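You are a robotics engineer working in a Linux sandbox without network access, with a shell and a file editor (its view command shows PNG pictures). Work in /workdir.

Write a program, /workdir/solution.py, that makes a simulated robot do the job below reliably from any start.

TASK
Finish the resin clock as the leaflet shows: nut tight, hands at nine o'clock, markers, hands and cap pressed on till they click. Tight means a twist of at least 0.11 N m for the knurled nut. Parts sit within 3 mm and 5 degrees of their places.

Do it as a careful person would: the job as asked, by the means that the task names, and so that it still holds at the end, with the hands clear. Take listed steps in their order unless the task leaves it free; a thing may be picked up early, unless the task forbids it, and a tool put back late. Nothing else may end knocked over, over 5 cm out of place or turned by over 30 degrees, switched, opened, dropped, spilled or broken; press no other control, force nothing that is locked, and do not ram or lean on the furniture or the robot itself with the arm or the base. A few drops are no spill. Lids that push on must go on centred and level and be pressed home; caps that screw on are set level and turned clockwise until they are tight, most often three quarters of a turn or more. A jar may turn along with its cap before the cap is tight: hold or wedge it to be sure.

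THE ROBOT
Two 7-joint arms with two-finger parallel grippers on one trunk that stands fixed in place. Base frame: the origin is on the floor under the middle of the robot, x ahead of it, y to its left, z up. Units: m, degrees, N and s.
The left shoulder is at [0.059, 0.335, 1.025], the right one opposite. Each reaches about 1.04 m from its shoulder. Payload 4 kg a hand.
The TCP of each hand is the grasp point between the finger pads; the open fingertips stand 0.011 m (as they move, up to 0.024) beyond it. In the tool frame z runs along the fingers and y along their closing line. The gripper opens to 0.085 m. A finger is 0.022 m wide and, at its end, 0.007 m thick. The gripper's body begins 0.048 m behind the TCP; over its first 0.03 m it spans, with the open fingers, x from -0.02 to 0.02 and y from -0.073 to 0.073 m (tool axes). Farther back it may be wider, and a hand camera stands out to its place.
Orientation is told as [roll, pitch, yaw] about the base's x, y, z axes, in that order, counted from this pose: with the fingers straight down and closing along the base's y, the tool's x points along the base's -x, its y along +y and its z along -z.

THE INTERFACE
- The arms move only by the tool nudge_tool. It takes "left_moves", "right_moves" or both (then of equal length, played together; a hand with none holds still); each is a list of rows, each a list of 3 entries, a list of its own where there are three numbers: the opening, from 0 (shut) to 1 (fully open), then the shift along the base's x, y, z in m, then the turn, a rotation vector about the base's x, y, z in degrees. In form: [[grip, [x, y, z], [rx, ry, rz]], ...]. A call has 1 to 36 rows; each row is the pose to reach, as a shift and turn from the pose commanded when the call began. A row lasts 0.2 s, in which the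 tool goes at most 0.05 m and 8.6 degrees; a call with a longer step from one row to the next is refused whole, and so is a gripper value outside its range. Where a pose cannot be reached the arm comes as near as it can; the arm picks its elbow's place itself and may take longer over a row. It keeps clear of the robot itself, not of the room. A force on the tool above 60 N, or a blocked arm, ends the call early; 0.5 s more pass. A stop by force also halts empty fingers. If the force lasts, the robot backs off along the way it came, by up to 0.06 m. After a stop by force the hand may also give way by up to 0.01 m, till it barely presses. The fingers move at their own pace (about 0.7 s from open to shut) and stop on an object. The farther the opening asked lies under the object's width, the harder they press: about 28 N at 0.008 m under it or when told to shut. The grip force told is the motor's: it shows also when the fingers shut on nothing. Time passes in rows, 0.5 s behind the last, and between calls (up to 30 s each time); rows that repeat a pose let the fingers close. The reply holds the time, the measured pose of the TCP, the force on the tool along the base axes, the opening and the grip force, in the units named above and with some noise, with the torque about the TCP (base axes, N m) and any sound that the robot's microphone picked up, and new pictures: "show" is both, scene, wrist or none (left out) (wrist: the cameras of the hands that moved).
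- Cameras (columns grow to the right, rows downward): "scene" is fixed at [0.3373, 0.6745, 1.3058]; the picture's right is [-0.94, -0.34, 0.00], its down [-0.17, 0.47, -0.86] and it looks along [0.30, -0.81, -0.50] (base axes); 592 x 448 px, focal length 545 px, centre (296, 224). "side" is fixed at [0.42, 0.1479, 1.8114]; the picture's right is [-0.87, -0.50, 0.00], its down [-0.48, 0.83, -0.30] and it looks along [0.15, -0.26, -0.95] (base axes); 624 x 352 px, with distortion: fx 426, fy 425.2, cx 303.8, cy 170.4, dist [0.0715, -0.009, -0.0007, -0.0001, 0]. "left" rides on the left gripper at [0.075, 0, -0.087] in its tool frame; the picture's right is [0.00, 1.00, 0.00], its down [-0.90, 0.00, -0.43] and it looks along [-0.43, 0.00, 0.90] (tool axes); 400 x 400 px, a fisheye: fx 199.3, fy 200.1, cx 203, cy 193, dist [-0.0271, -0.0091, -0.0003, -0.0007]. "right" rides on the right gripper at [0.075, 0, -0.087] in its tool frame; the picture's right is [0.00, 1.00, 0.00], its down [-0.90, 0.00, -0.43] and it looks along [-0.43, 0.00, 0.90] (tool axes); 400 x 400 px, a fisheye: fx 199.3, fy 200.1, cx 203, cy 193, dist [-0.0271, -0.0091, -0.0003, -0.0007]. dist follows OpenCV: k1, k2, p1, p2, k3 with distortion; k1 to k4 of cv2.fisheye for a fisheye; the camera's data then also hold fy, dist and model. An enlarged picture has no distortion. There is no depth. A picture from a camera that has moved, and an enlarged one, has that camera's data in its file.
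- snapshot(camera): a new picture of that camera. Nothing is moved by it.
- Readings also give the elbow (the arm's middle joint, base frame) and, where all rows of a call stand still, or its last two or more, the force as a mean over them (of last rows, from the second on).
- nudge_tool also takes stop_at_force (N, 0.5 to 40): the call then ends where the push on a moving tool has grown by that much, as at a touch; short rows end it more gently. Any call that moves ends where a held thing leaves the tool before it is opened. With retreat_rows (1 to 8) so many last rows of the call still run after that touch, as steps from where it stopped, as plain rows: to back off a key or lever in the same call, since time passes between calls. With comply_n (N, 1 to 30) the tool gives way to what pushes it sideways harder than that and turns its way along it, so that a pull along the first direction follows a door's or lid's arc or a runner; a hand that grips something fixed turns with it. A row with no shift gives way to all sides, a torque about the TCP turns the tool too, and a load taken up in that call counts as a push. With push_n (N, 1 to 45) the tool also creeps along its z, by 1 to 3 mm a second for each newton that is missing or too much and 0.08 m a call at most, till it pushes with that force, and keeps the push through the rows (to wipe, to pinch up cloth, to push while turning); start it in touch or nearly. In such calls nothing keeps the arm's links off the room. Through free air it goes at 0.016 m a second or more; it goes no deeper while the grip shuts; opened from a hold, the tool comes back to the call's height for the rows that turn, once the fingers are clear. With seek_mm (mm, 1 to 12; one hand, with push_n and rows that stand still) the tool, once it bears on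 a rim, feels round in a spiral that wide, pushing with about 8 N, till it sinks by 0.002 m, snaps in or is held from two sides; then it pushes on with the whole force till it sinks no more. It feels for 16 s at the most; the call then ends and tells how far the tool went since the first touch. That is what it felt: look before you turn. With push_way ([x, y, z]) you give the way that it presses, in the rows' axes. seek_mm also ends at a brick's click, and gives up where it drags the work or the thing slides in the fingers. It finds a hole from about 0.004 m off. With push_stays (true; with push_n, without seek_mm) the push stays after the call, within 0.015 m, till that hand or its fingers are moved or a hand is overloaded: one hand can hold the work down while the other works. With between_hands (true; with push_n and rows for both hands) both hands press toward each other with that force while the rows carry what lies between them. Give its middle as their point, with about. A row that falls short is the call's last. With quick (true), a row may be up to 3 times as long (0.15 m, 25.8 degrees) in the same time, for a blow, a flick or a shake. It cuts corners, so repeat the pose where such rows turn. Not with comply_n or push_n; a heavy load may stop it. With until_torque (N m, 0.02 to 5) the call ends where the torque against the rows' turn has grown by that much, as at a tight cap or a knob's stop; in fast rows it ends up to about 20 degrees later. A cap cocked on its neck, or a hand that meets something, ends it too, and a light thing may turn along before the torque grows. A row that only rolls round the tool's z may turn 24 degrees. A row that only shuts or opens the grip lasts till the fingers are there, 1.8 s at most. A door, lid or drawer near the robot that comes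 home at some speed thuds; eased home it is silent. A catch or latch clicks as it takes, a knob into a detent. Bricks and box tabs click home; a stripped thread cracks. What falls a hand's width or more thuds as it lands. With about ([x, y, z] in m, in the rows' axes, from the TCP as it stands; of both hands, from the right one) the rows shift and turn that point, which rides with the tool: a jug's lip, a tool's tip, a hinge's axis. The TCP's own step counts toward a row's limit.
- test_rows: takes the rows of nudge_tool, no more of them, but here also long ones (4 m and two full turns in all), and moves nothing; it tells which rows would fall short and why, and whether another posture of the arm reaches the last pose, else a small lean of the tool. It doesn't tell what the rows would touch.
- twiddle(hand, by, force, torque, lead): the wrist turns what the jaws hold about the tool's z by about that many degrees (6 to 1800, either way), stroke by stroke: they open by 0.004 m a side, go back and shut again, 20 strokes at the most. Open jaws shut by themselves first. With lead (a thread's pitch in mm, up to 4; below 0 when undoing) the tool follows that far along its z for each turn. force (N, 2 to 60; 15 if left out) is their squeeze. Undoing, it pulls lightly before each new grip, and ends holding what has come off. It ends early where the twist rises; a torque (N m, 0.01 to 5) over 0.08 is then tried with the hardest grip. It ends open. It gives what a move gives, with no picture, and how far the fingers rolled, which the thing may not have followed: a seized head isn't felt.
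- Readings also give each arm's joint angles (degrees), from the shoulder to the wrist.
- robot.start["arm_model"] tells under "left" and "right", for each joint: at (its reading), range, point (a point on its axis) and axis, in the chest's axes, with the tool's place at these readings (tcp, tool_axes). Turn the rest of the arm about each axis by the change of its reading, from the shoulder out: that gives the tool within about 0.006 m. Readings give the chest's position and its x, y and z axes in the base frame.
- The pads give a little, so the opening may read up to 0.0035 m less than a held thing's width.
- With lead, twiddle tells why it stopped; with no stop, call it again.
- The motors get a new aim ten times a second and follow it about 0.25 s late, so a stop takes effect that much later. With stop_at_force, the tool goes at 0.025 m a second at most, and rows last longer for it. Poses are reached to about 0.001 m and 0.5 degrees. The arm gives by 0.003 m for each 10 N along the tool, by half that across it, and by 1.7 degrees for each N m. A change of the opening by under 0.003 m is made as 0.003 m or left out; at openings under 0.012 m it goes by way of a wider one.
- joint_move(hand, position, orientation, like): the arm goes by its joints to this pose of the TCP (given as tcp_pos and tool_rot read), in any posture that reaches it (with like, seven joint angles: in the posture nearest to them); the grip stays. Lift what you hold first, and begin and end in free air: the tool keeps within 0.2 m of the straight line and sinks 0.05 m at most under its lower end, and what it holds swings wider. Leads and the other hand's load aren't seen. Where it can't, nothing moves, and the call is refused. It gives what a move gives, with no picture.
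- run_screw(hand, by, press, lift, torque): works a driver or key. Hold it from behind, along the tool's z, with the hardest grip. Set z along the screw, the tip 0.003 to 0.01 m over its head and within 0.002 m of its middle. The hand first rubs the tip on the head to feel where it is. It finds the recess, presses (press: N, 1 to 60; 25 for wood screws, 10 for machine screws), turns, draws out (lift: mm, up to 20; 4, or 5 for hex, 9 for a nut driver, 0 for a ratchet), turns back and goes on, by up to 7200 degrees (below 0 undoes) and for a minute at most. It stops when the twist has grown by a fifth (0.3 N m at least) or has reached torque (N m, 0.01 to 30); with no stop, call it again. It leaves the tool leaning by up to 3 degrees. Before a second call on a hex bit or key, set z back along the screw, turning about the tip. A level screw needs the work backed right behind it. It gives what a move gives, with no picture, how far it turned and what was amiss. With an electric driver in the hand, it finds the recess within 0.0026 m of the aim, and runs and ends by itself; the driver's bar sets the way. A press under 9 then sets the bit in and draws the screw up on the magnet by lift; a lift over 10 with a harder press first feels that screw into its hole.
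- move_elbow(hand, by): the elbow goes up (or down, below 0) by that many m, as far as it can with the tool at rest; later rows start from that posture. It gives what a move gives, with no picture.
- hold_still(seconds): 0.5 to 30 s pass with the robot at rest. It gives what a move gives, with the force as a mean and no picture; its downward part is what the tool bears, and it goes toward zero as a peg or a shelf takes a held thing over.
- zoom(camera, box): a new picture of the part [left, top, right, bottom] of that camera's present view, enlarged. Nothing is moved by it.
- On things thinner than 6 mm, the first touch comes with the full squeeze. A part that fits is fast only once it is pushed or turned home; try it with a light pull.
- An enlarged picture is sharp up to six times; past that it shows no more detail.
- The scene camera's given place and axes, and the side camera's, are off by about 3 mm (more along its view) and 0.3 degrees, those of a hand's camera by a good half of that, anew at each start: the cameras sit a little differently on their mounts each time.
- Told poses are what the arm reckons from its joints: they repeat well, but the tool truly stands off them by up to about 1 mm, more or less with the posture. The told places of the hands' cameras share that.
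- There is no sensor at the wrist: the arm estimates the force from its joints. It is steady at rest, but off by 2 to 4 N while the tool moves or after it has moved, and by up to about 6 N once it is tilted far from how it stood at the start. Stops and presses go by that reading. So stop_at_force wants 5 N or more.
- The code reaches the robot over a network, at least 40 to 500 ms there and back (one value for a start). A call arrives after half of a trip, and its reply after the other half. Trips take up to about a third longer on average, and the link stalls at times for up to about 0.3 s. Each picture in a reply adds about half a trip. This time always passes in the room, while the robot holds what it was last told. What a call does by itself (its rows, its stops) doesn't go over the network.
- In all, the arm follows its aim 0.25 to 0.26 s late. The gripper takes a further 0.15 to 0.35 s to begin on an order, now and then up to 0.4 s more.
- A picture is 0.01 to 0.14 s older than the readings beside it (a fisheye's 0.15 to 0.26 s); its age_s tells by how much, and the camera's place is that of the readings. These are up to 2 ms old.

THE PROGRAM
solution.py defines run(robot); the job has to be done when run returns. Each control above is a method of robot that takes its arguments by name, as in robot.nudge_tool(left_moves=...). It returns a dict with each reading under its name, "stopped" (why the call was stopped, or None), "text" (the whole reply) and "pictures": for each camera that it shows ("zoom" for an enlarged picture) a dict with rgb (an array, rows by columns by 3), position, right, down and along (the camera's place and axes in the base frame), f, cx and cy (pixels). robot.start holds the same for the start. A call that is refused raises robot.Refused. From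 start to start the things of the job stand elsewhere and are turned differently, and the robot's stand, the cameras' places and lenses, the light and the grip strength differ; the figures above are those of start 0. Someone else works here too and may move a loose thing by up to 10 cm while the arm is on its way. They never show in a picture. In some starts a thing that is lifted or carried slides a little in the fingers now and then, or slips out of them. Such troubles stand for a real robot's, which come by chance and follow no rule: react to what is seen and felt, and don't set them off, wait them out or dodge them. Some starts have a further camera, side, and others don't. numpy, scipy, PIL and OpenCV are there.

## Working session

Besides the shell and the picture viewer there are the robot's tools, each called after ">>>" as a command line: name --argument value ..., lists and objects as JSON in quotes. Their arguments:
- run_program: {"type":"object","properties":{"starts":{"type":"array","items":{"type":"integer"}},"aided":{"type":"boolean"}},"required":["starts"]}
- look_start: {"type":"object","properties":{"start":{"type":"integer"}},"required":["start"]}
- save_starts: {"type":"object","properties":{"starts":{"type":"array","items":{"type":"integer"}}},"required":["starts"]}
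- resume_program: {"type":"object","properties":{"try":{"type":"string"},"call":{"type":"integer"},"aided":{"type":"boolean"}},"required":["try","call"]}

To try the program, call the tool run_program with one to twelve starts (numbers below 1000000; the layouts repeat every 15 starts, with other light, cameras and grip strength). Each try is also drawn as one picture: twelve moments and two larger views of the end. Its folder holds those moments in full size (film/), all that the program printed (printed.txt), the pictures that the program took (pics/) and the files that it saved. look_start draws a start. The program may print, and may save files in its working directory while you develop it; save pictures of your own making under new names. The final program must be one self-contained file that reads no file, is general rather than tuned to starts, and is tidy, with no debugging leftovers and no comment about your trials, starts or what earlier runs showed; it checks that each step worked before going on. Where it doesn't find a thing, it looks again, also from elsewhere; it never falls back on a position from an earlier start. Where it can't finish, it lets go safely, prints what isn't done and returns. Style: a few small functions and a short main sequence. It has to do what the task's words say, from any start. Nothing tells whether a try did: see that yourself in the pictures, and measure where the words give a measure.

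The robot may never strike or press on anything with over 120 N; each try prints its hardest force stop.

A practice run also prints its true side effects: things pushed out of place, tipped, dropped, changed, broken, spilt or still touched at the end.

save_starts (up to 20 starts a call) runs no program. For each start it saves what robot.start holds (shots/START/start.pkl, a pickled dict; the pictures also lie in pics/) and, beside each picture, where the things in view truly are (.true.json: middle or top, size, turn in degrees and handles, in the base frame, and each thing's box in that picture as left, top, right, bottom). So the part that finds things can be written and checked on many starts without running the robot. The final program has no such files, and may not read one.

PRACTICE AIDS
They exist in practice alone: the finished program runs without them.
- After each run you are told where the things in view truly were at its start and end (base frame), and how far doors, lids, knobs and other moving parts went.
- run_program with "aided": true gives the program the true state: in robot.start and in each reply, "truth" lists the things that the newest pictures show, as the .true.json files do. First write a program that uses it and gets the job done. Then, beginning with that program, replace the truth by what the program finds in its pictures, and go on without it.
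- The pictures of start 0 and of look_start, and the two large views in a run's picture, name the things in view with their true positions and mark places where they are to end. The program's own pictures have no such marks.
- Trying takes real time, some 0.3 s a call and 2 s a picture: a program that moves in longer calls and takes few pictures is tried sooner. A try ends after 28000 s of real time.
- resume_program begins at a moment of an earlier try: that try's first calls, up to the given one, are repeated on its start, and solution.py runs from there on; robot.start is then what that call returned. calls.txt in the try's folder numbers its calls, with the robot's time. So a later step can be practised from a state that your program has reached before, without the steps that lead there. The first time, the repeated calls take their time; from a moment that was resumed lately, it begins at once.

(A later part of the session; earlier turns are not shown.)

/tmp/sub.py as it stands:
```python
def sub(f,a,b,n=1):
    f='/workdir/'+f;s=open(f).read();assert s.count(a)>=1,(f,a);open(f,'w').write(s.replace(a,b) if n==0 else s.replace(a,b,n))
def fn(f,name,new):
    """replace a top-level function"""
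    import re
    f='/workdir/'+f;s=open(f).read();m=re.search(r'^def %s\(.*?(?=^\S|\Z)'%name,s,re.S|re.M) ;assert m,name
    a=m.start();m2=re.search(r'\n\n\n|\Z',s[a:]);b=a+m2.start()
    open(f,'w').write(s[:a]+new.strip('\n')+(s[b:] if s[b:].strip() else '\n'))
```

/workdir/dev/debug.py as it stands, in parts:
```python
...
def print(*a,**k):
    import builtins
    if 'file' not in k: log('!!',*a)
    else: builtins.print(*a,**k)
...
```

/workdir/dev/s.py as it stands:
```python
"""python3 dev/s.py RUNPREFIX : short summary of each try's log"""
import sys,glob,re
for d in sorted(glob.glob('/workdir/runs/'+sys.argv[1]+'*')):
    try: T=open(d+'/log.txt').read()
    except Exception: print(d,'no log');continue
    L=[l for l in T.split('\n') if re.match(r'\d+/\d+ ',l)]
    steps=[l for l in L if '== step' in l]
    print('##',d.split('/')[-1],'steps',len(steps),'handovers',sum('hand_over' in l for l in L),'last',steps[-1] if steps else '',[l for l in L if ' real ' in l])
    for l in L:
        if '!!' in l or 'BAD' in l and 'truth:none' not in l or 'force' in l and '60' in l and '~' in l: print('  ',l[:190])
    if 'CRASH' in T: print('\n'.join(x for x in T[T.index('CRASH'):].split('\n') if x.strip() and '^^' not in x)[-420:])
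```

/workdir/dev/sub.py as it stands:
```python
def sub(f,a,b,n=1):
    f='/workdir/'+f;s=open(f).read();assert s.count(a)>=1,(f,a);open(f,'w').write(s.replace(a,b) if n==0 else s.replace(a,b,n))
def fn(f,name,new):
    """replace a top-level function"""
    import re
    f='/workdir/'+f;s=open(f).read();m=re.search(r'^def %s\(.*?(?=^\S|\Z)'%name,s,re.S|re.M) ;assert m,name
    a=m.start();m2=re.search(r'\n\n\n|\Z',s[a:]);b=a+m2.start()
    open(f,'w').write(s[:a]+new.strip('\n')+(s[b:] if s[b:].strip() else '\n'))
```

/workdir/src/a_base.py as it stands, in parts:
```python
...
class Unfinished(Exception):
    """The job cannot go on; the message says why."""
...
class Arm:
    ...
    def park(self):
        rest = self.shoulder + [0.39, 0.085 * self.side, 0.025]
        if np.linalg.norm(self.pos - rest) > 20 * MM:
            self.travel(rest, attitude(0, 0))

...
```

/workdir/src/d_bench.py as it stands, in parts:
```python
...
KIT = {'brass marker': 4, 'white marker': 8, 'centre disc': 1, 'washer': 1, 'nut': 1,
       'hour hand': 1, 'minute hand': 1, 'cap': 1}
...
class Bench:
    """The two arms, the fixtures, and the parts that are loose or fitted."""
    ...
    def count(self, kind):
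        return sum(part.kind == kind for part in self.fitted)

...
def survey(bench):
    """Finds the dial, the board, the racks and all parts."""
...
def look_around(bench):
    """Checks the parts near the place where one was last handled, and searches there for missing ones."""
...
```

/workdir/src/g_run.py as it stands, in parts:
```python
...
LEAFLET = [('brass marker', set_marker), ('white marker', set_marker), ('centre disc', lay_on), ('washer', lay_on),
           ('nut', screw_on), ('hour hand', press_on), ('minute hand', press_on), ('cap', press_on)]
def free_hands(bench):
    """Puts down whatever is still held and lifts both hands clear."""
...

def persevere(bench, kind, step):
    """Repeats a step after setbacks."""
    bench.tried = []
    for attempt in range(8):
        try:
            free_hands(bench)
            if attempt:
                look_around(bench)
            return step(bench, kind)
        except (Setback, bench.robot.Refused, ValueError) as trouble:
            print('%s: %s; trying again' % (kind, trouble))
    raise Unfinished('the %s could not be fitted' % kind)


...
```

```bash
cd /workdir; cat dev/debug.py; cat dev/sum.sh; cat dev/inject.py; nproc; df -h /workdir | tail -1; du -sh runs
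```

```text
# ======== debug layer
import pickle,re,traceback,time as _time
np.set_printoptions(suppress=True,linewidth=200,precision=1,floatmode='fixed')
DBG=dict(t=0,truth=[],views=[],n=0,ids=[],states={})
def log(*a):
    with open('log.txt','a') as f: print('%d/%.0f'%(DBG['n'],DBG['t']),*a,file=f)
class Spy:
    def __init__(s,r): s.r=r;s.start=dict(r.start);s.Refused=r.Refused
    def __getattr__(s,k):
        f=getattr(s.r,k)
        def g(**kw):
            o=f(**kw);DBG['n']+=1;DBG['t']=o.get('t',DBG['t'])
            if o.get('pictures'):
                DBG['truth']=o.get('truth') or []
                for p in o['pictures'].values(): p['truth']=DBG['truth'];p['n']=DBG['n']
            ex=[l for l in o['text'].split('\n') if not re.match(r'(t:|left_|right_|chest|truth|(left|right) joints allow|stops so far)',l) and 'changed by as much' not in l and l.strip()]
            ex=[l for l in ex if k!='zoom' or l.startswith('heard')]
            if ex: log('    ~',k,' | '.join(ex)[:230])
            return o
        return g
def desc(p): return 'None' if p is None else '%s %s%s m%.2f'%(p.kind,p.pos*1000,'U' if p.axis[2]>.995 else 'D' if p.axis[2]<-.995 else 'L%.0f/t%.0f'%(bearing(p.axis),angle(p.axis,UP)),p.match)+(' yaw%.1f'%bearing(p.rot[:,0]) if p.shape.blade else '')
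def bbox_centre(p):
    if p.kind=='hour hand': return p.pos+p.rot@[0.0225,0,0.0035]
    return p.pos+p.axis*(p.height+p.shape.cylinders[-1][1]*MM)/2
def vs_truth(p,views,place=None):
    T=[t for v in views for t in v.get('truth',[])];c=place if p is None else bbox_centre(p)
    T=[t for t in T if np.linalg.norm(t['centre']-c)<0.025]
    if not T: return 'truth:none'
    t=min(T,key=lambda t:np.linalg.norm(t['centre']-c));e=(c-t['centre'])*1000
    bad=p is None or t['name'].split()[-1]!=p.kind.split()[-1] or t['name'][0]!=p.kind[0] and 'marker' in p.kind or np.linalg.norm(e)>3.5 or ('marker' in p.kind and abs(t['tilt']-angle(p.axis,UP))>20)
    return 'truth:%s err%s tilt%s%s'%(t['name'] if bad else '',e,t['tilt'],' BAD' if bad else '')
def keep(tag,views,**more):
    DBG['views'].append(dict(tag=tag,n=DBG['n'],views=[{k:cv2.imencode('.jpg',v[...,::-1],[1,96])[1] if k=='rgb' else v for k,v in w.items() if isinstance(k,str) and k not in('tones','known hands')} for w in views],**{k:(v.kind,v.pos,v.rot) if isinstance(v,Part) else v for k,v in more.items()}))
def hook(name):
    def deco(h):
        f=globals()[name];globals()[name]=lambda *a,**k:h(f,*a,**k)
    return deco
@hook('identify')
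def _(f,views,place,kinds,levels,leaning):
    p=f(views,place,kinds,levels,leaning)
    if p or not leaning: log('identify'+' LEAN'*leaning,place[:2]*1000,desc(p),vs_truth(p,views,place));keep('id',views,part=p,place=place,kinds=kinds,levels=levels)
    return p
@hook('relocate')
def _(f,part,views,span,leeway,frame=np.eye(3)):
    p=f(part,views,span,leeway,frame);log('  relocate',desc(p),'shift',p and (p.pos-part.pos)*1000,'turn %.1f'%(angle(p.axis,part.axis) if p else 0),vs_truth(p,views,part.middle));keep('re',views,part=p,prior=part,span=span,leeway=leeway,frame=frame);return p
@hook('measure_seat')
def _(f,shape,view,expected):
    p=f(shape,view,expected);log('  seat',p*1000,'shift',(p-expected)*1000,'m%.2f'%refine(shape,[view],p,np.eye(3),(3,3,.1,.01,.01,.01),(0.7,))[0]);keep('seat',[view],shape=tuple(shape),pos=p,prior=expected);return p
@hook('take_stock')
def _(f,bench,views,least,dial_too):
    log('take_stock',least,'missing',bench.missing())
    def gen():
        for v in views: keep('tile',[v]);yield v
    f(bench,gen(),least,dial_too);log('stock done; missing',bench.missing())
@hook('survey')
def _(f,bench):
    f(bench);log('dial',bench.dial*1000,'yaw %.1f'%bearing(bench.axes[:,0]),'board',bench.board[0]*1000,'racks',[(r[0]-bench.dial)[:2]*1000 for r in bench.racks],'mount',[a.mount_error*1000 for a in bench.arms],'height err %.1f'%(bench.arms[0].height_error*1000))
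@hook('pick')
def _(f,bench,arm,part,grasp,any_width=False):
    log('pick',arm.name,desc(part),'twist %.0f lean %.0f open %.0f'%(arm.twist(grasp.pos,grasp.rot)-arm.outward(grasp.pos),90-angle(grasp.rot[:,0],UP),grasp.opening*1000),'rough' if any_width else 'rise %.1f'%(1e3*(pad_corners(*grasp[:3])[:2].mean(0)-part.pos)@part.axis),'grazing'*int(grasp.grazing));f(bench,arm,part,grasp,any_width)
@hook('take')
def _(f,arm,part,grasp,any_width=False):
    try: f(arm,part,grasp,any_width)
    finally: log('  take',arm.name,'off',(arm.pos-grasp.pos)@grasp.rot*1000,'w%.1f'%(arm.width*1000),'F',np.array(arm.reading[arm.name+'_contact_force']))
@hook('gauge')
def _(f,bench,arm,spot,way):
    a=arm.load.pos;f(bench,arm,spot,way);log('  gauge',arm.rot@(arm.load.pos-a)*1000)
@hook('mate')
def _(f,arm,seat,*a):
    n=DBG['n']
    try: r=f(arm,seat,*a)
    finally: log('  mate tries %.0f at'%((DBG['n']-n)/4),(arm.held.pos-seat)*1000,'lean %.0f'%angle(arm.rot[:,2],-UP))
    return r
@hook('press')
def _(f,arm,top,opening,force=0):
    h=f(arm,top,opening,force);log('  press',force,'excess %.1f'%((h-top[2])*1000),'clicked' if Arm.clicked else '');return h
@hook('put_down')
def _(f,bench,arm):
    log('put_down',arm.name);f(bench,arm)
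@hook('persevere')
def _(f,bench,kind,step):
    P=lambda L:[(p.kind,p.pos,p.rot) for p in L]
    DBG['states'][DBG['n']]=dict(dial=bench.dial.copy(),axes=bench.axes,board=bench.board,racks=bench.racks,stands=bench.stands,loose=P(bench.loose),fitted=P(bench.fitted),arms=[(a.mount_error,np.median(a.camera_offsets,axis=0),a.cruise,a.opening,a.height_error) for a in bench.arms])
    pickle.dump(DBG['states'],open('states.pkl','wb'))
    log('== step',kind,bench.count(kind)+1);f(bench,kind,step)
def restore(robot,run,n):
    if 'left_tcp_pos' not in robot.start: robot.start.update(robot.hold_still(seconds=.5))
    if 'left' not in (robot.start.get('pictures') or {}): robot.start['pictures']={h:robot.snapshot(camera=h)['pictures'][h] for h in('left','right')}
    S=pickle.load(open('/workdir/runs/%s/states.pkl'%run,'rb'))[n];b=Bench(robot);DBG['n']+=n
    for k in('dial','axes','board','racks'): setattr(b,k,S[k])
    for k in('loose','fitted'): setattr(b,k,[Part(*p) for p in S[k]])
    b.stands=S['stands'] if S['stands'] and isinstance(S['stands'][0],np.ndarray) else [stand_under(b,p) for p in b.loose+[Part(*p) for p in S['stands']] if p.kind.split()[-1] in('disc','washer','hand')]
    for a,s in zip(b.arms,S['arms']): a.mount_error,a.camera_offsets,a.cruise,a.opening=s[0],[s[1]]*9,s[2],s[3];a.height_error=(s+(0,))[4]
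    return b
def carry_on(b,steps=99):
    todo=[(kind,step) for kind,step in LEAFLET for _ in range(KIT[kind]-b.count(kind))]
    for kind,step in todo[:steps]: persevere(b,kind,step)
def print(*a,**k):
    import builtins
    if 'file' not in k: log('!!',*a)
    else: builtins.print(*a,**k)
_run=run
def run(robot):
    t0=_time.time()
    try: (globals().get('experiment') or _run)(Spy(robot))
    except Exception: log('CRASH',traceback.format_exc())
    finally:
        import resource;log('real %.0f s, cpu %.0f, rss %.0f'%(_time.time()-t0,_time.process_time(),resource.getrusage(0).ru_maxrss/1e3))
        pickle.dump(DBG['views'],open('views.pkl','wb'))
@hook('hand_over')
def _(f,bench,giver,seat):
    log('hand_over from',giver.name,'load axis',giver.load.axis);return f(bench,giver,seat)
@hook('drag')
def _(f,bench,arm,part,touch):
    log('drag',arm.name,desc(part),'facing %.0f lean %.0f'%(bearing(touch.rot[:,0]),90-angle(touch.rot[:,0],UP)));f(bench,arm,part,touch)
def resume(robot):
    if not robot.start.get('pictures'): robot.start['pictures']={h:robot.snapshot(camera=h)['pictures'][h] for h in('left','right')}
    return Arm(robot,'left'),Arm(robot,'right')
@hook('follow_dial')
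def _(f,bench):
    f(bench);log('dial now',bench.dial*1000,'yaw %.1f'%bearing(bench.axes[:,0]))
python3 /workdir/dev/s.py $1 | grep -v 'relocate minute hand.*knurled nut\|injected drop' | sed 's/; the commanded pose is now the measured one//; s/; trying again//' | cut -c1-170

# ======== own fault injection: opens the fingers during a carry
import os
START=int(re.search(r'start(\d+)',os.getcwd()).group(1)) if re.search(r'start(\d+)',os.getcwd()) else 0
RNG=np.random.default_rng(START+SEED if 'SEED' in globals() else START)
INJ=dict(left={},count=None,on=False)
@hook('carry')
def _(f,bench,arm,pos,rot):
    k=arm.load.kind
    if INJ['count'] is None and INJ['left'].get(k,0)>0: INJ['count']=int(RNG.integers(1,20));INJ['left'][k]-=1
    INJ['on']=True
    try: f(bench,arm,pos,rot)
    finally: INJ['on']=False
_follow=Arm.follow
def follow(arm,route,**o):
    if INJ['on'] and INJ['count'] is not None:
        if INJ['count']>=min(len(route)-1,21): INJ['count']=max(0,INJ['count']-(len(route)-1))
        else:
            k=INJ['count'];INJ['count']=None;(p0,r0),*poses=route[:k+5]
            g=(arm.width+5*MM)/FULL_OPENING
            rows=[[float(g if i>=k-1 else 0),[float(v) for v in p-p0],[float(v) for v in Rotation.from_matrix(r@r0.T).as_rotvec(degrees=True)]] for i,(p,r) in enumerate(poses)]
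            rows+=[[float(g)]+rows[-1][1:]]*2
            arm.call(arm.robot.nudge_tool,**{arm.name+'_moves':rows})
            log('!! INJECTED drop of',arm.load.kind,'row',k,'at',arm.held.pos*1000)
            arm.opening=g*FULL_OPENING;arm.move(arm.pos+UP*.03);arm.grip(0)
            raise Setback('injected drop')
    return _follow(arm,route,**o)
Arm.follow=follow
def flat_test(robot,drops=2,kinds=('centre disc','washer','nut','hour hand','minute hand','cap')):
    b=Bench(robot);survey(b);globals()['follow_dial']=lambda b:None
    INJ['left']={k:drops for k in kinds}
    for kind,step in LEAFLET[2:]:
        try: persevere(b,kind,step)
        except Unfinished as e:
            print('UNFINISHED',e);free_hands(b);b.fitted.append(Part(kind,b.dial+UP*STACK[kind],np.eye(3)))
        INJ['count']=None
    for a in b.arms: a.park()
2
/dev/vda        252G  4.3G   77G   6% /
2.6G	runs
```

```bash
cd /workdir; python3 - <<'E'
exec(open('/workdir/dev/sub.py').read())
s=open('src/g_run.py').read()
i=s.index('def persevere')
s=s[:i]+'''def persevere(bench, name, step):
    """Repeats a step after setbacks."""
    bench.tried = []
    for attempt in range(8):
        try:
            free_hands(bench)
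            if attempt:
                look_around(bench)
            return step(bench, name)
        except (Setback, bench.robot.Refused, ValueError) as trouble:
            print('%s: %s; trying again' % (name, trouble))
    raise Unfinished('too many setbacks with the %s' % name)


def retire(bench):
    """Lets go of everything and takes both hands away from the clock."""
    for _ in range(4):
        try:
            free_hands(bench)
            for arm in bench.arms:
                arm.park()
            return
        except (Setback, bench.robot.Refused, ValueError) as trouble:
            print('Clearing the hands: %s' % trouble)


def run(robot):
    bench = Bench(robot)
    try:
        persevere(bench, 'survey', lambda bench, _: survey(bench))
        for kind, step in LEAFLET:
            for _ in range(KIT[kind]):
                persevere(bench, kind, step)
        print('The clock is finished.')
    except Unfinished as trouble:
        print('Stopped: %s. Not done: %s.' % (trouble, ', '.join(kind for kind in KIT if bench.count(kind) < KIT[kind])))
    retire(bench)
'''
open('src/g_run.py','w').write(s)
sub('dev/debug.py',"""def _(f,bench,kind,step):
    P=""","""def _(f,bench,kind,step):
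    if kind=='survey': return f(bench,kind,step)
    P=""")
E
./build.sh d; cat dev/s.py
```

```text
1747 solution.py
"""python3 dev/s.py RUNPREFIX : short summary of each try's log"""
import sys,glob,re
for d in sorted(glob.glob('/workdir/runs/'+sys.argv[1]+'*')):
    try: T=open(d+'/log.txt').read()
    except Exception: print(d,'no log');continue
    L=[l for l in T.split('\n') if re.match(r'\d+/\d+ ',l)]
    steps=[l for l in L if '== step' in l]
    print('##',d.split('/')[-1],'steps',len(steps),'handovers',sum('hand_over' in l for l in L),'last',steps[-1] if steps else '',[l for l in L if ' real ' in l])
    for l in L:
        if '!!' in l or 'BAD' in l and 'truth:none' not in l or 'force' in l and '60' in l and '~' in l: print('  ',l[:190])
    if 'CRASH' in T: print('\n'.join(x for x in T[T.index('CRASH'):].split('\n') if x.strip() and '^^' not in x)[-420:])
```

>>> run_program --starts '[200,201,202,203,204,205]' --aided false

```text
start 200: the program ran to its end; ended at 1625 s after 825 calls; force stops 0; side effects: none; picture: runs/037_start200/film.png
truly, at the start (base frame, m): centre disc middle [0.785, 0.13, 0.762], turned -90.0 degrees; brass washer middle [0.785, 0.2, 0.761], turned -90.0 degrees; brass marker middle [0.563, -0.498, 0.75], turned -176.0 degrees; brass marker middle [0.653, -0.383, 0.762], turned -170.0 degrees; brass marker middle [0.604, -0.277, 0.762], turned 83.0 degrees; brass marker middle [0.531, -0.239, 0.75], turned -135.0 degrees; white marker middle [0.695, 0.125, 0.765], turned -90.0 degrees; white marker middle [0.695, 0.175, 0.765], turned -90.0 degrees; white marker middle [0.749, 0.242, 0.759], turned 2.0 degrees; white marker middle [0.759, 0.305, 0.759], turned 101.0 degrees; white marker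 middle [0.572, 0.128, 0.759], turned -66.0 degrees; white marker middle [0.592, 0.194, 0.759], turned -117.0 degrees; white marker middle [0.66, 0.24, 0.759], turned 0.0 degrees; white marker middle [0.61, 0.345, 0.749], turned -24.0 degrees; knurled nut middle [0.751, 0.39, 0.744], turned 20.0 degrees; hour hand middle [0.705, -0.324, 0.763], turned 90.0 degrees
truly, at the end (base frame, m): centre disc middle [0.73, -0.081, 0.776], turned -104.0 degrees; brass washer middle [0.731, -0.08, 0.78], turned -122.0 degrees; brass marker middle [0.73, 0.028, 0.776], turned -88.0 degrees; brass marker middle [0.622, -0.08, 0.776], turned -146.0 degrees; brass marker middle [0.838, -0.08, 0.776], turned 101.0 degrees; brass marker middle [0.73, -0.188, 0.776], turned -124.0 degrees; white marker middle [0.676, 0.014, 0.775], turned -99.0 degrees; white marker middle [0.784, 0.014, 0.775], turned -100.0 degrees; white marker middle [0.824, -0.134, 0.775], turned 126.0 degrees; white marker middle [0.676, -0.173, 0.775], turned 133.0 degrees; white marker middle [0.784, -0.173, 0.775], turned 82.0 degrees; white marker middle [0.824, -0.026, 0.776], turned 71.0 degrees; white marker middle [0.636, -0.026, 0.775], turned 141.0 degrees; white marker middle [0.637, -0.134, 0.775], turned 12.0 degrees; knurled nut middle [0.73, -0.08, 0.785], turned -37.0 degrees; hour hand middle [0.73, -0.058, 0.793], turned -89.0 degrees

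start 201: the program ran to its end; ended at 1934 s after 911 calls; force stops 0; side effects: none; picture: runs/037_start201/film.png
truly, at the start (base frame, m): centre disc middle [0.785, 0.03, 0.762], turned -90.0 degrees; brass washer middle [0.785, 0.1, 0.761], turned -90.0 degrees; brass marker middle [0.56, -0.548, 0.762], turned -132.0 degrees; brass marker middle [0.573, -0.503, 0.762], turned 175.0 degrees; brass marker middle [0.557, -0.431, 0.762], turned -110.0 degrees; brass marker middle [0.568, -0.309, 0.762], turned 61.0 degrees; white marker middle [0.695, 0.025, 0.765], turned -90.0 degrees; white marker middle [0.673, 0.063, 0.759], turned 98.0 degrees; white marker middle [0.665, 0.122, 0.759], turned -61.0 degrees; white marker middle [0.695, 0.175, 0.765], turned -90.0 degrees; white marker middle [0.535, -0.044, 0.749], turned -102.0 degrees; white marker middle [0.656, 0.04, 0.759], turned -69.0 degrees; white marker middle [0.604, 0.113, 0.759], turned -94.0 degrees; white marker middle [0.58, 0.203, 0.759], turned 100.0 degrees; knurled nut middle [0.757, 0.196, 0.756], turned -159.0 degrees; hour hand middle [0.705, -0.424, 0.763], turned 90.0 degrees
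truly, at the end (base frame, m): centre disc middle [0.73, -0.181, 0.776], turned -108.0 degrees; brass washer middle [0.73, -0.181, 0.78], turned -129.0 degrees; brass marker middle [0.73, -0.072, 0.776], turned -88.0 degrees; brass marker middle [0.622, -0.18, 0.776], turned -152.0 degrees; brass marker middle [0.73, -0.288, 0.776], turned -95.0 degrees; brass marker middle [0.838, -0.18, 0.776], turned 71.0 degrees; white marker middle [0.637, -0.126, 0.775], turned -103.0 degrees; white marker middle [0.637, -0.234, 0.775], turned -85.0 degrees; white marker middle [0.676, -0.274, 0.775], turned 86.0 degrees; white marker middle [0.676, -0.087, 0.775], turned -110.0 degrees; white marker middle [0.784, -0.087, 0.775], turned -41.0 degrees; white marker middle [0.824, -0.126, 0.775], turned -12.0 degrees; white marker middle [0.824, -0.234, 0.775], turned -63.0 degrees; white marker middle [0.784, -0.274, 0.775], turned 106.0 degrees; knurled nut middle [0.73, -0.18, 0.785], turned 153.0 degrees; hour hand middle [0.73, -0.158, 0.793], turned -89.0 degrees

start 202: the program ran to its end; ended at 2100 s after 1135 calls; force stops 0; side effects: none; picture: runs/037_start202/film.png
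truly, at the start (base frame, m): centre disc middle [0.785, 0.03, 0.762], turned -90.0 degrees; brass washer middle [0.785, 0.1, 0.761], turned -90.0 degrees; brass marker middle [0.58, -0.627, 0.75], turned -48.0 degrees; brass marker middle [0.586, -0.482, 0.762], turned 120.0 degrees; brass marker middle [0.515, -0.425, 0.75], turned 8.0 degrees; brass marker middle [0.507, -0.358, 0.75], turned -83.0 degrees; white marker middle [0.695, 0.025, 0.765], turned -90.0 degrees; white marker middle [0.661, 0.046, 0.759], turned 112.0 degrees; white marker middle [0.739, 0.113, 0.759], turned -136.0 degrees; white marker middle [0.73, 0.17, 0.759], turned -26.0 degrees; white marker middle [0.615, -0.025, 0.759], turned 8.0 degrees; white marker middle [0.63, 0.075, 0.765], turned -90.0 degrees; white marker middle [0.556, 0.114, 0.759], turned -71.0 degrees; white marker middle [0.563, 0.177, 0.759], turned -9.0 degrees; knurled nut middle [0.78, 0.214, 0.756], turned 154.0 degrees; hour hand middle [0.705, -0.424, 0.763], turned 90.0 degrees
truly, at the end (base frame, m): centre disc middle [0.729, -0.181, 0.776], turned -109.0 degrees; brass washer middle [0.73, -0.18, 0.78], turned -131.0 degrees; brass marker middle [0.838, -0.18, 0.776], turned -21.0 degrees; brass marker middle [0.73, -0.288, 0.776], turned 140.0 degrees; brass marker middle [0.622, -0.18, 0.776], turned -70.0 degrees; brass marker middle [0.73, -0.072, 0.776], turned -5.0 degrees; white marker middle [0.636, -0.126, 0.775], turned -103.0 degrees; white marker middle [0.676, -0.274, 0.776], turned 136.0 degrees; white marker middle [0.636, -0.234, 0.775], turned 112.0 degrees; white marker middle [0.823, -0.126, 0.776], turned 76.0 degrees; white marker middle [0.784, -0.087, 0.776], turned -100.0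 degrees; white marker middle [0.676, -0.087, 0.775], turned -100.0 degrees; white marker middle [0.823, -0.234, 0.775], turned 78.0 degrees; white marker middle [0.784, -0.274, 0.775], turned 72.0 degrees; knurled nut middle [0.73, -0.18, 0.785], turned 100.0 degrees; hour hand middle [0.73, -0.158, 0.793], turned -90.0 degrees

start 203: the program ran to its end; ended at 1631 s after 870 calls; force stops 0; side effects: none; picture: runs/037_start203/film.png
truly, at the start (base frame, m): centre disc middle [0.785, 0.08, 0.762], turned -90.0 degrees; brass washer middle [0.785, 0.15, 0.761], turned -90.0 degrees; brass marker middle [0.59, -0.451, 0.762], turned -139.0 degrees; brass marker middle [0.63, -0.435, 0.766], turned -90.0 degrees; brass marker middle [0.567, -0.366, 0.762], turned 28.0 degrees; brass marker middle [0.58, -0.323, 0.762], turned -150.0 degrees; white marker middle [0.695, 0.075, 0.765], turned -90.0 degrees; white marker middle [0.72, 0.133, 0.759], turned 108.0 degrees; white marker middle [0.723, 0.182, 0.759], turned -168.0 degrees; white marker middle [0.67, 0.319, 0.749], turned 157.0 degrees; white marker middle [0.604, 0.054, 0.759], turned 16.0 degrees; white marker middle [0.649, 0.131, 0.759], turned -10.0 degrees; white marker middle [0.577, 0.2, 0.759], turned 84.0 degrees; white marker middle [0.58, 0.237, 0.759], turned 36.0 degrees; knurled nut middle [0.785, 0.241, 0.756], turned 57.0 degrees; hour hand middle [0.705, -0.374, 0.763], turned 90.0 degrees
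truly, at the end (base frame, m): centre disc middle [0.731, -0.13, 0.776], turned -107.0 degrees; brass washer middle [0.731, -0.13, 0.78], turned -126.0 degrees; brass marker middle [0.622, -0.13, 0.776], turned -107.0 degrees; brass marker middle [0.73, -0.022, 0.776], turned -55.0 degrees; brass marker middle [0.73, -0.238, 0.776], turned 40.0 degrees; brass marker middle [0.838, -0.13, 0.776], turned -136.0 degrees; white marker middle [0.676, -0.036, 0.775], turned -99.0 degrees; white marker middle [0.637, -0.076, 0.775], turned 141.0 degrees; white marker middle [0.824, -0.076, 0.775], turned 88.0 degrees; white marker middle [0.637, -0.184, 0.775], turned -9.0 degrees; white marker middle [0.676, -0.223, 0.775], turned 126.0 degrees; white marker middle [0.784, -0.036, 0.775], turned 102.0 degrees; white marker middle [0.784, -0.223, 0.775], turned 126.0 degrees; white marker middle [0.824, -0.184, 0.775], turned 122.0 degrees; knurled nut middle [0.73, -0.13, 0.785], turned 16.0 degrees; hour hand middle [0.73, -0.108, 0.793], turned -89.0 degrees

start 204: the program ran to its end; ended at 1735 s after 961 calls; force stops 0; side effects: none; picture: runs/037_start204/film.png
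truly, at the start (base frame, m): centre disc middle [0.785, 0.13, 0.762], turned -90.0 degrees; brass washer middle [0.785, 0.2, 0.761], turned -90.0 degrees; brass marker middle [0.553, -0.453, 0.762], turned 167.0 degrees; brass marker middle [0.56, -0.416, 0.762], turned 75.0 degrees; brass marker middle [0.553, -0.341, 0.762], turned 9.0 degrees; brass marker middle [0.607, -0.243, 0.762], turned -71.0 degrees; white marker middle [0.695, 0.125, 0.765], turned -90.0 degrees; white marker middle [0.66, 0.153, 0.759], turned -14.0 degrees; white marker middle [0.727, 0.204, 0.759], turned -90.0 degrees; white marker middle [0.669, 0.317, 0.759], turned -169.0 degrees; white marker middle [0.521, 0.08, 0.747], turned 139.0 degrees; white marker middle [0.54, 0.152, 0.75], turned -79.0 degrees; white marker middle [0.63, 0.225, 0.765], turned -90.0 degrees; white marker middle [0.625, 0.339, 0.747], turned -136.0 degrees; knurled nut middle [0.784, 0.293, 0.756], turned -126.0 degrees; hour hand middle [0.705, -0.324, 0.763], turned 90.0 degrees
truly, at the end (base frame, m): centre disc middle [0.729, -0.08, 0.776], turned -105.0 degrees; brass washer middle [0.729, -0.079, 0.78], turned -122.0 degrees; brass marker middle [0.837, -0.079, 0.776], turned -161.0 degrees; brass marker middle [0.729, 0.028, 0.776], turned 90.0 degrees; brass marker middle [0.73, -0.188, 0.776], turned 23.0 degrees; brass marker middle [0.621, -0.08, 0.776], turned -20.0 degrees; white marker middle [0.675, 0.014, 0.775], turned -100.0 degrees; white marker middle [0.635, -0.026, 0.775], turned 78.0 degrees; white marker middle [0.636, -0.134, 0.775], turned 84.0 degrees; white marker middle [0.676, -0.173, 0.775], turned 85.0 degrees; white marker middle [0.784, -0.173, 0.775], turned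 -67.0 degrees; white marker middle [0.822, -0.025, 0.775], turned -167.0 degrees; white marker middle [0.783, 0.014, 0.775], turned -103.0 degrees; white marker middle [0.823, -0.133, 0.775], turned 118.0 degrees; knurled nut middle [0.729, -0.08, 0.785], turned -171.0 degrees; hour hand middle [0.729, -0.058, 0.793], turned -89.0 degrees

start 205: the program ran to its end; ended at 1605 s after 834 calls; force stops 0; side effects: none; picture: runs/037_start205/film.png
truly, at the start (base frame, m): centre disc middle [0.785, 0.08, 0.762], turned -90.0 degrees; brass washer middle [0.785, 0.15, 0.761], turned -90.0 degrees; brass marker middle [0.66, -0.481, 0.762], turned -78.0 degrees; brass marker middle [0.575, -0.415, 0.762], turned 169.0 degrees; brass marker middle [0.59, -0.379, 0.762], turned 2.0 degrees; brass marker middle [0.56, -0.283, 0.762], turned -173.0 degrees; white marker middle [0.695, 0.075, 0.765], turned -90.0 degrees; white marker middle [0.695, 0.125, 0.765], turned -90.0 degrees; white marker middle [0.722, 0.179, 0.759], turned -76.0 degrees; white marker middle [0.695, 0.225, 0.765], turned -90.0 degrees; white marker middle [0.569, 0.015, 0.759], turned -159.0 degrees; white marker middle [0.656, 0.107, 0.759], turned -74.0 degrees; white marker middle [0.563, 0.149, 0.759], turned 78.0 degrees; white marker middle [0.66, 0.23, 0.759], turned 135.0 degrees; knurled nut middle [0.732, 0.216, 0.756], turned -13.0 degrees; hour hand middle [0.705, -0.374, 0.763], turned 90.0 degrees
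truly, at the end (base frame, m): centre disc middle [0.73, -0.13, 0.776], turned -107.0 degrees; brass washer middle [0.73, -0.13, 0.78], turned -125.0 degrees; brass marker middle [0.73, -0.022, 0.776], turned -4.0 degrees; brass marker middle [0.838, -0.13, 0.776], turned 152.0 degrees; brass marker middle [0.622, -0.13, 0.776], turned 26.0 degrees; brass marker middle [0.73, -0.238, 0.776], turned -171.0 degrees; white marker middle [0.784, -0.037, 0.775], turned -95.0 degrees; white marker middle [0.637, -0.076, 0.775], turned -107.0 degrees; white marker middle [0.637, -0.184, 0.775], turned 63.0 degrees; white marker middle [0.676, -0.037, 0.775], turned -112.0 degrees; white marker middle [0.824, -0.184, 0.775], turned 101.0 degrees; white marker middle [0.824, -0.076, 0.775], turned 80.0 degrees; white marker middle [0.784, -0.224, 0.775], turned 118.0 degrees; white marker middle [0.676, -0.224, 0.775], turned 90.0 degrees; knurled nut middle [0.73, -0.13, 0.785], turned -55.0 degrees; hour hand middle [0.73, -0.108, 0.793], turned -90.0 degrees
```

```bash
cd /workdir; sh dev/sum.sh 037; for s in 200 201 202 203 204 205; do echo == $s; grep -A14 '== step hour\|== step minute\|== step cap' runs/037_start$s/log.txt | grep 'press\|relocate.*hand\|mate' | cut -c1-120 | tail -9; grep 'twiddle' runs/037_start$s/log.txt | cut -c1-200 | tail -3; done
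```

```text
## 037_start200 steps 18 handovers 7 last 795/1575 == step cap 1 ['825/1625 real 1860 s, cpu 79, rss 321']
   824/1621 !! The clock is finished.
## 037_start201 steps 18 handovers 6 last 881/1880 == step cap 1 ['911/1934 real 2531 s, cpu 112, rss 311']
   438/805 !! white marker: the white marker has moved
   910/1930 !! The clock is finished.
## 037_start202 steps 17 handovers 11 last 917/1757 == step minute hand 1 ['1135/2100 real 2612 s, cpu 160, rss 314']
   221/347 !! brass marker: stopped in row 3 (left hand): the held thing left the tool
   279/451 !! brass marker: the fingers met something on their way to the brass marker
   725/1203 !! white marker: stopped in row 3 (left hand): the held thing left the tool
   926/1782 !! minute hand: the fingers hold 0 mm instead of 18
   945/1808 !! minute hand: the fingers met something on their way to the minute hand
   963/1830 !! minute hand: the fingers met something on their way to the minute hand
   981/1854 !! minute hand: the fingers met something on their way to the minute hand
   998/1878 !! minute hand: the fingers met something on their way to the minute hand
   1015/1902 !! minute hand: the fingers met something on their way to the minute hand
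   1032/1926 !! minute hand: the fingers met something on their way to the minute hand
   1134/2096 !! minute hand: the minute hand could not be brought into a pose to be taken
   1134/2096 !! Stopped: too many setbacks with the minute hand. Not done: minute hand, cap.
## 037_start203 steps 18 handovers 7 last 780/1482 == step cap 1 ['870/1631 real 2046 s, cpu 84, rss 319']
   869/1628 !! The clock is finished.
## 037_start204 steps 18 handovers 8 last 931/1688 == step cap 1 ['961/1735 real 2352 s, cpu 106, rss 316']
   274/409 !! brass marker: the brass marker does not go on
   371/566 !! brass marker: stopped in row 5 (right hand): the held thing left the tool
   895/1633 !! minute hand: stopped in row 5 (right hand): the held thing left the tool
   960/1732 !! The clock is finished.
## 037_start205 steps 18 handovers 6 last 804/1556 == step cap 1 ['834/1605 real 2068 s, cpu 87, rss 309']
   248/401 !! brass marker: stopped in row 3 (right hand): the held thing left the tool
   833/1602 !! The clock is finished.
== 200
766/1526   relocate hour hand [730.0 -79.3 793.4]U m0.71 yaw90.9 shift [-0.1 -0.1  4.2] turn 0.0 truth:none
769/1533   relocate minute hand [ 769.9 -301.5  760.3]U m0.79 yaw-90.0 shift [-0.2 -0.5 -0.1] turn 0.0 truth:none
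776/1545   relocate minute hand [ 708.5 -105.6  818.4]U m0.51 yaw-0.0 shift [ 0.3 -0.0 -0.1] turn 1.0 truth:none
780/1552   mate tries 1 at [ 0.1  0.4 24.4] lean 16
785/1559   relocate minute hand [730.8 -79.4 799.8]U m0.71 yaw0.4 shift [1.0 0.0 3.1] turn 0.0 truth:none
792/1572   press 26 excess 0.6 clicked
795/1575   relocate minute hand [730.1 -79.6 799.3]U m0.68 yaw0.4 shift [ 0.3 -0.1  2.6] turn 0.0 truth:none
815/1606   mate tries 1 at [-0.3 -0.1 30.8] lean 15
824/1621   press 26 excess 0.2 clicked
722/1425     ~ twiddle fingers rolled: 379.0 | strokes: 5 | stopped: the twist at the wrist rose to the torque asked for
724/1439     ~ twiddle fingers rolled: 17.0 | strokes: 2 | stopped: the twist at the wrist rose to the torque asked for
726/1454     ~ twiddle fingers rolled: 17.0 | strokes: 2 | stopped: the twist at the wrist rose to the torque asked for
== 201
840/1809   relocate minute hand [ 706.9 -202.8  818.4]U m0.56 yaw-0.4 shift [ 0.8 -0.1 -0.2] turn 1.0 truth:none
844/1817   mate tries 1 at [ 0.8 -0.3 24.3] lean 14
849/1824   relocate minute hand [ 729.8 -178.3  797.5]U m0.65 yaw1.7 shift [-0.7  0.5  0.5] turn 0.0 truth:none
863/1850   press 26 excess 0.5 clicked
865/1852   relocate minute hand [ 730.3 -178.2  800.3]U m0.71 yaw-6.5 shift [-0.2  0.6  3.3] turn 0.0 truth:none
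879/1878   press 26 excess 0.3 clicked
881/1880   relocate minute hand [ 730.1 -178.5  800.0]U m0.69 yaw1.2 shift [-0.4  0.3  3.0] turn 0.0 truth:none
901/1913   mate tries 1 at [ 0.2 -0.0 31.7] lean 15
910/1930   press 26 excess 0.3 clicked
786/1686     ~ twiddle fingers rolled: 389.0 | strokes: 5 | stopped: the twist at the wrist rose to the torque asked for
788/1700     ~ twiddle fingers rolled: 2.0 | strokes: 2 | stopped: the twist at the wrist rose to the torque asked for
790/1713     ~ twiddle fingers rolled: 2.0 | strokes: 2 | stopped: the twist at the wrist rose to the torque asked for
== 202
886/1693   relocate hour hand [ 706.1 -401.1  760.2]U m0.66 yaw-89.8 shift [1.0 0.7 0.1] turn 0.0 truth:none
897/1723   relocate hour hand [ 750.0 -214.7  816.5]U m0.56 yaw60.3 shift [-0.9  3.0  0.3] turn 1.0 truth:none
901/1731   mate tries 1 at [ 0.3  0.7 17.5] lean 9
906/1741   relocate hour hand [ 729.7 -178.8  795.3]U m0.67 yaw91.4 shift [-0.1  0.6  6.3] turn 0.0 truth:none
914/1754   press 26 excess 1.3 clicked
917/1757   relocate hour hand [ 729.9 -178.9  793.9]U m0.68 yaw91.1 shift [0.1 0.5 5.0] turn 0.0 truth:none
920/1760   relocate minute hand [ 771.4 -401.0  760.4]U m0.85 yaw-89.4 shift [ 1.0  1.3 -0.0] turn 0.0 truth:none
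868/1618     ~ twiddle fingers rolled: 363.0 | strokes: 5 | stopped: the twist at the wrist rose to the torque asked for
870/1648     ~ twiddle fingers rolled: 81.0 | strokes: 3 | stopped: the twist at the wrist rose to the torque asked for
872/1671     ~ twiddle fingers rolled: 0.0 | strokes: 2 | stopped: the twist at the wrist rose to the torque asked for
== 203
740/1420   relocate hour hand [ 730.5 -130.4  793.7]U m0.64 yaw90.6 shift [ 0.1 -0.2  4.2] turn 0.0 truth:none
748/1433   press 26 excess 0.4 clicked
751/1436   relocate hour hand [ 730.5 -130.6  793.6]U m0.68 yaw90.6 shift [ 0.2 -0.4  4.0] turn 0.0 truth:none
754/1442   relocate minute hand [ 770.6 -351.8  761.0]U m0.81 yaw-90.1 shift [0.9 0.4 0.0] turn 0.0 truth:none
761/1453   relocate minute hand [ 708.4 -155.8  818.4]U m0.53 yaw-0.9 shift [ 1.4  0.0 -0.1] turn 0.7 truth:none
765/1460   mate tries 1 at [ 0.8  0.2 24.7] lean 15
770/1467   relocate minute hand [ 730.4 -130.9  797.5]U m0.64 yaw0.1 shift [-0.5 -0.2  0.4] turn 0.0 truth:none
777/1479   press 26 excess 0.1 clicked
780/1482   relocate minute hand [ 731.0 -130.5  800.9]U m0.68 yaw0.5 shift [0.0 0.2 3.8] turn 0.0 truth:none
707/1342     ~ twiddle fingers rolled: 403.0 | strokes: 5 | stopped: the twist at the wrist rose to the torque asked for
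709/1355     ~ twiddle fingers rolled: 1.0 | strokes: 2 | stopped: the twist at the wrist rose to the torque asked for
711/1368     ~ twiddle fingers rolled: 2.0 | strokes: 2 | stopped: the twist at the wrist rose to the torque asked for
== 204
871/1594   mate tries 1 at [ 0.4  0.7 17.1] lean 14
876/1602   relocate hour hand [729.0 -80.0 793.2]U m0.65 yaw91.0 shift [-0.3 -0.2  4.1] turn 0.0 truth:none
884/1615   press 26 excess 0.6 clicked
887/1618   relocate hour hand [729.1 -80.0 792.6]U m0.68 yaw91.4 shift [-0.2 -0.2  3.6] turn 0.0 truth:none
890/1624   relocate minute hand [ 770.2 -301.8  759.7]U m0.80 yaw-90.0 shift [ 0.9  0.6 -0.0] turn 0.0 truth:none
906/1650   relocate minute hand [ 765.7 -286.0  759.4]U m0.83 yaw-89.6 shift [ 0.5  0.5 -0.1] turn 0.0 truth:none
913/1662   relocate minute hand [ 708.8 -107.4  817.9]U m0.58 yaw0.4 shift [ 1.1  0.0 -0.1] turn 1.0 truth:none
951/1717   mate tries 1 at [-0.2  0.0 31.4] lean 19
960/1732   press 26 excess 0.2 clicked
843/1524     ~ twiddle fingers rolled: 425.0 | strokes: 5 | stopped: the twist at the wrist rose to the torque asked for
845/1537     ~ twiddle fingers rolled: 2.0 | strokes: 2 | stopped: the twist at the wrist rose to the torque asked for
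847/1551     ~ twiddle fingers rolled: 11.0 | strokes: 2 | stopped: the twist at the wrist rose to the torque asked for
== 205
776/1510   relocate hour hand [ 729.9 -129.3  793.3]U m0.70 yaw90.6 shift [-0.7  0.7  4.0] turn 0.0 truth:none
779/1516   relocate minute hand [ 770.6 -351.2  760.3]U m0.82 yaw-89.9 shift [ 1.0 -0.6  0.1] turn 0.0 truth:none
786/1528   relocate minute hand [ 707.0 -154.0  818.1]U m0.61 yaw-0.6 shift [ 1.0 -0.1 -0.1] turn 1.0 truth:none
790/1535   mate tries 1 at [ 0.6 -0.2 24.3] lean 14
795/1542   relocate minute hand [ 730.1 -129.7  797.7]U m0.67 yaw0.8 shift [-0.5  0.5  0.9] turn 0.0 truth:none
802/1555   press 26 excess 0.2 clicked
804/1556   relocate minute hand [ 730.1 -129.7  800.6]U m0.71 yaw0.9 shift [-0.5  0.6  3.8] turn 0.0 truth:none
824/1586   mate tries 1 at [ 0.4 -0.2 31.5] lean 19
833/1602   press 26 excess 0.2 clicked
732/1415     ~ twiddle fingers rolled: 393.0 | strokes: 5 | stopped: the twist at the wrist rose to the torque asked for
734/1428     ~ twiddle fingers rolled: 2.0 | strokes: 2 | stopped: the twist at the wrist rose to the torque asked for
736/1441     ~ twiddle fingers rolled: 2.0 | strokes: 2 | stopped: the twist at the wrist rose to the torque asked for
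```

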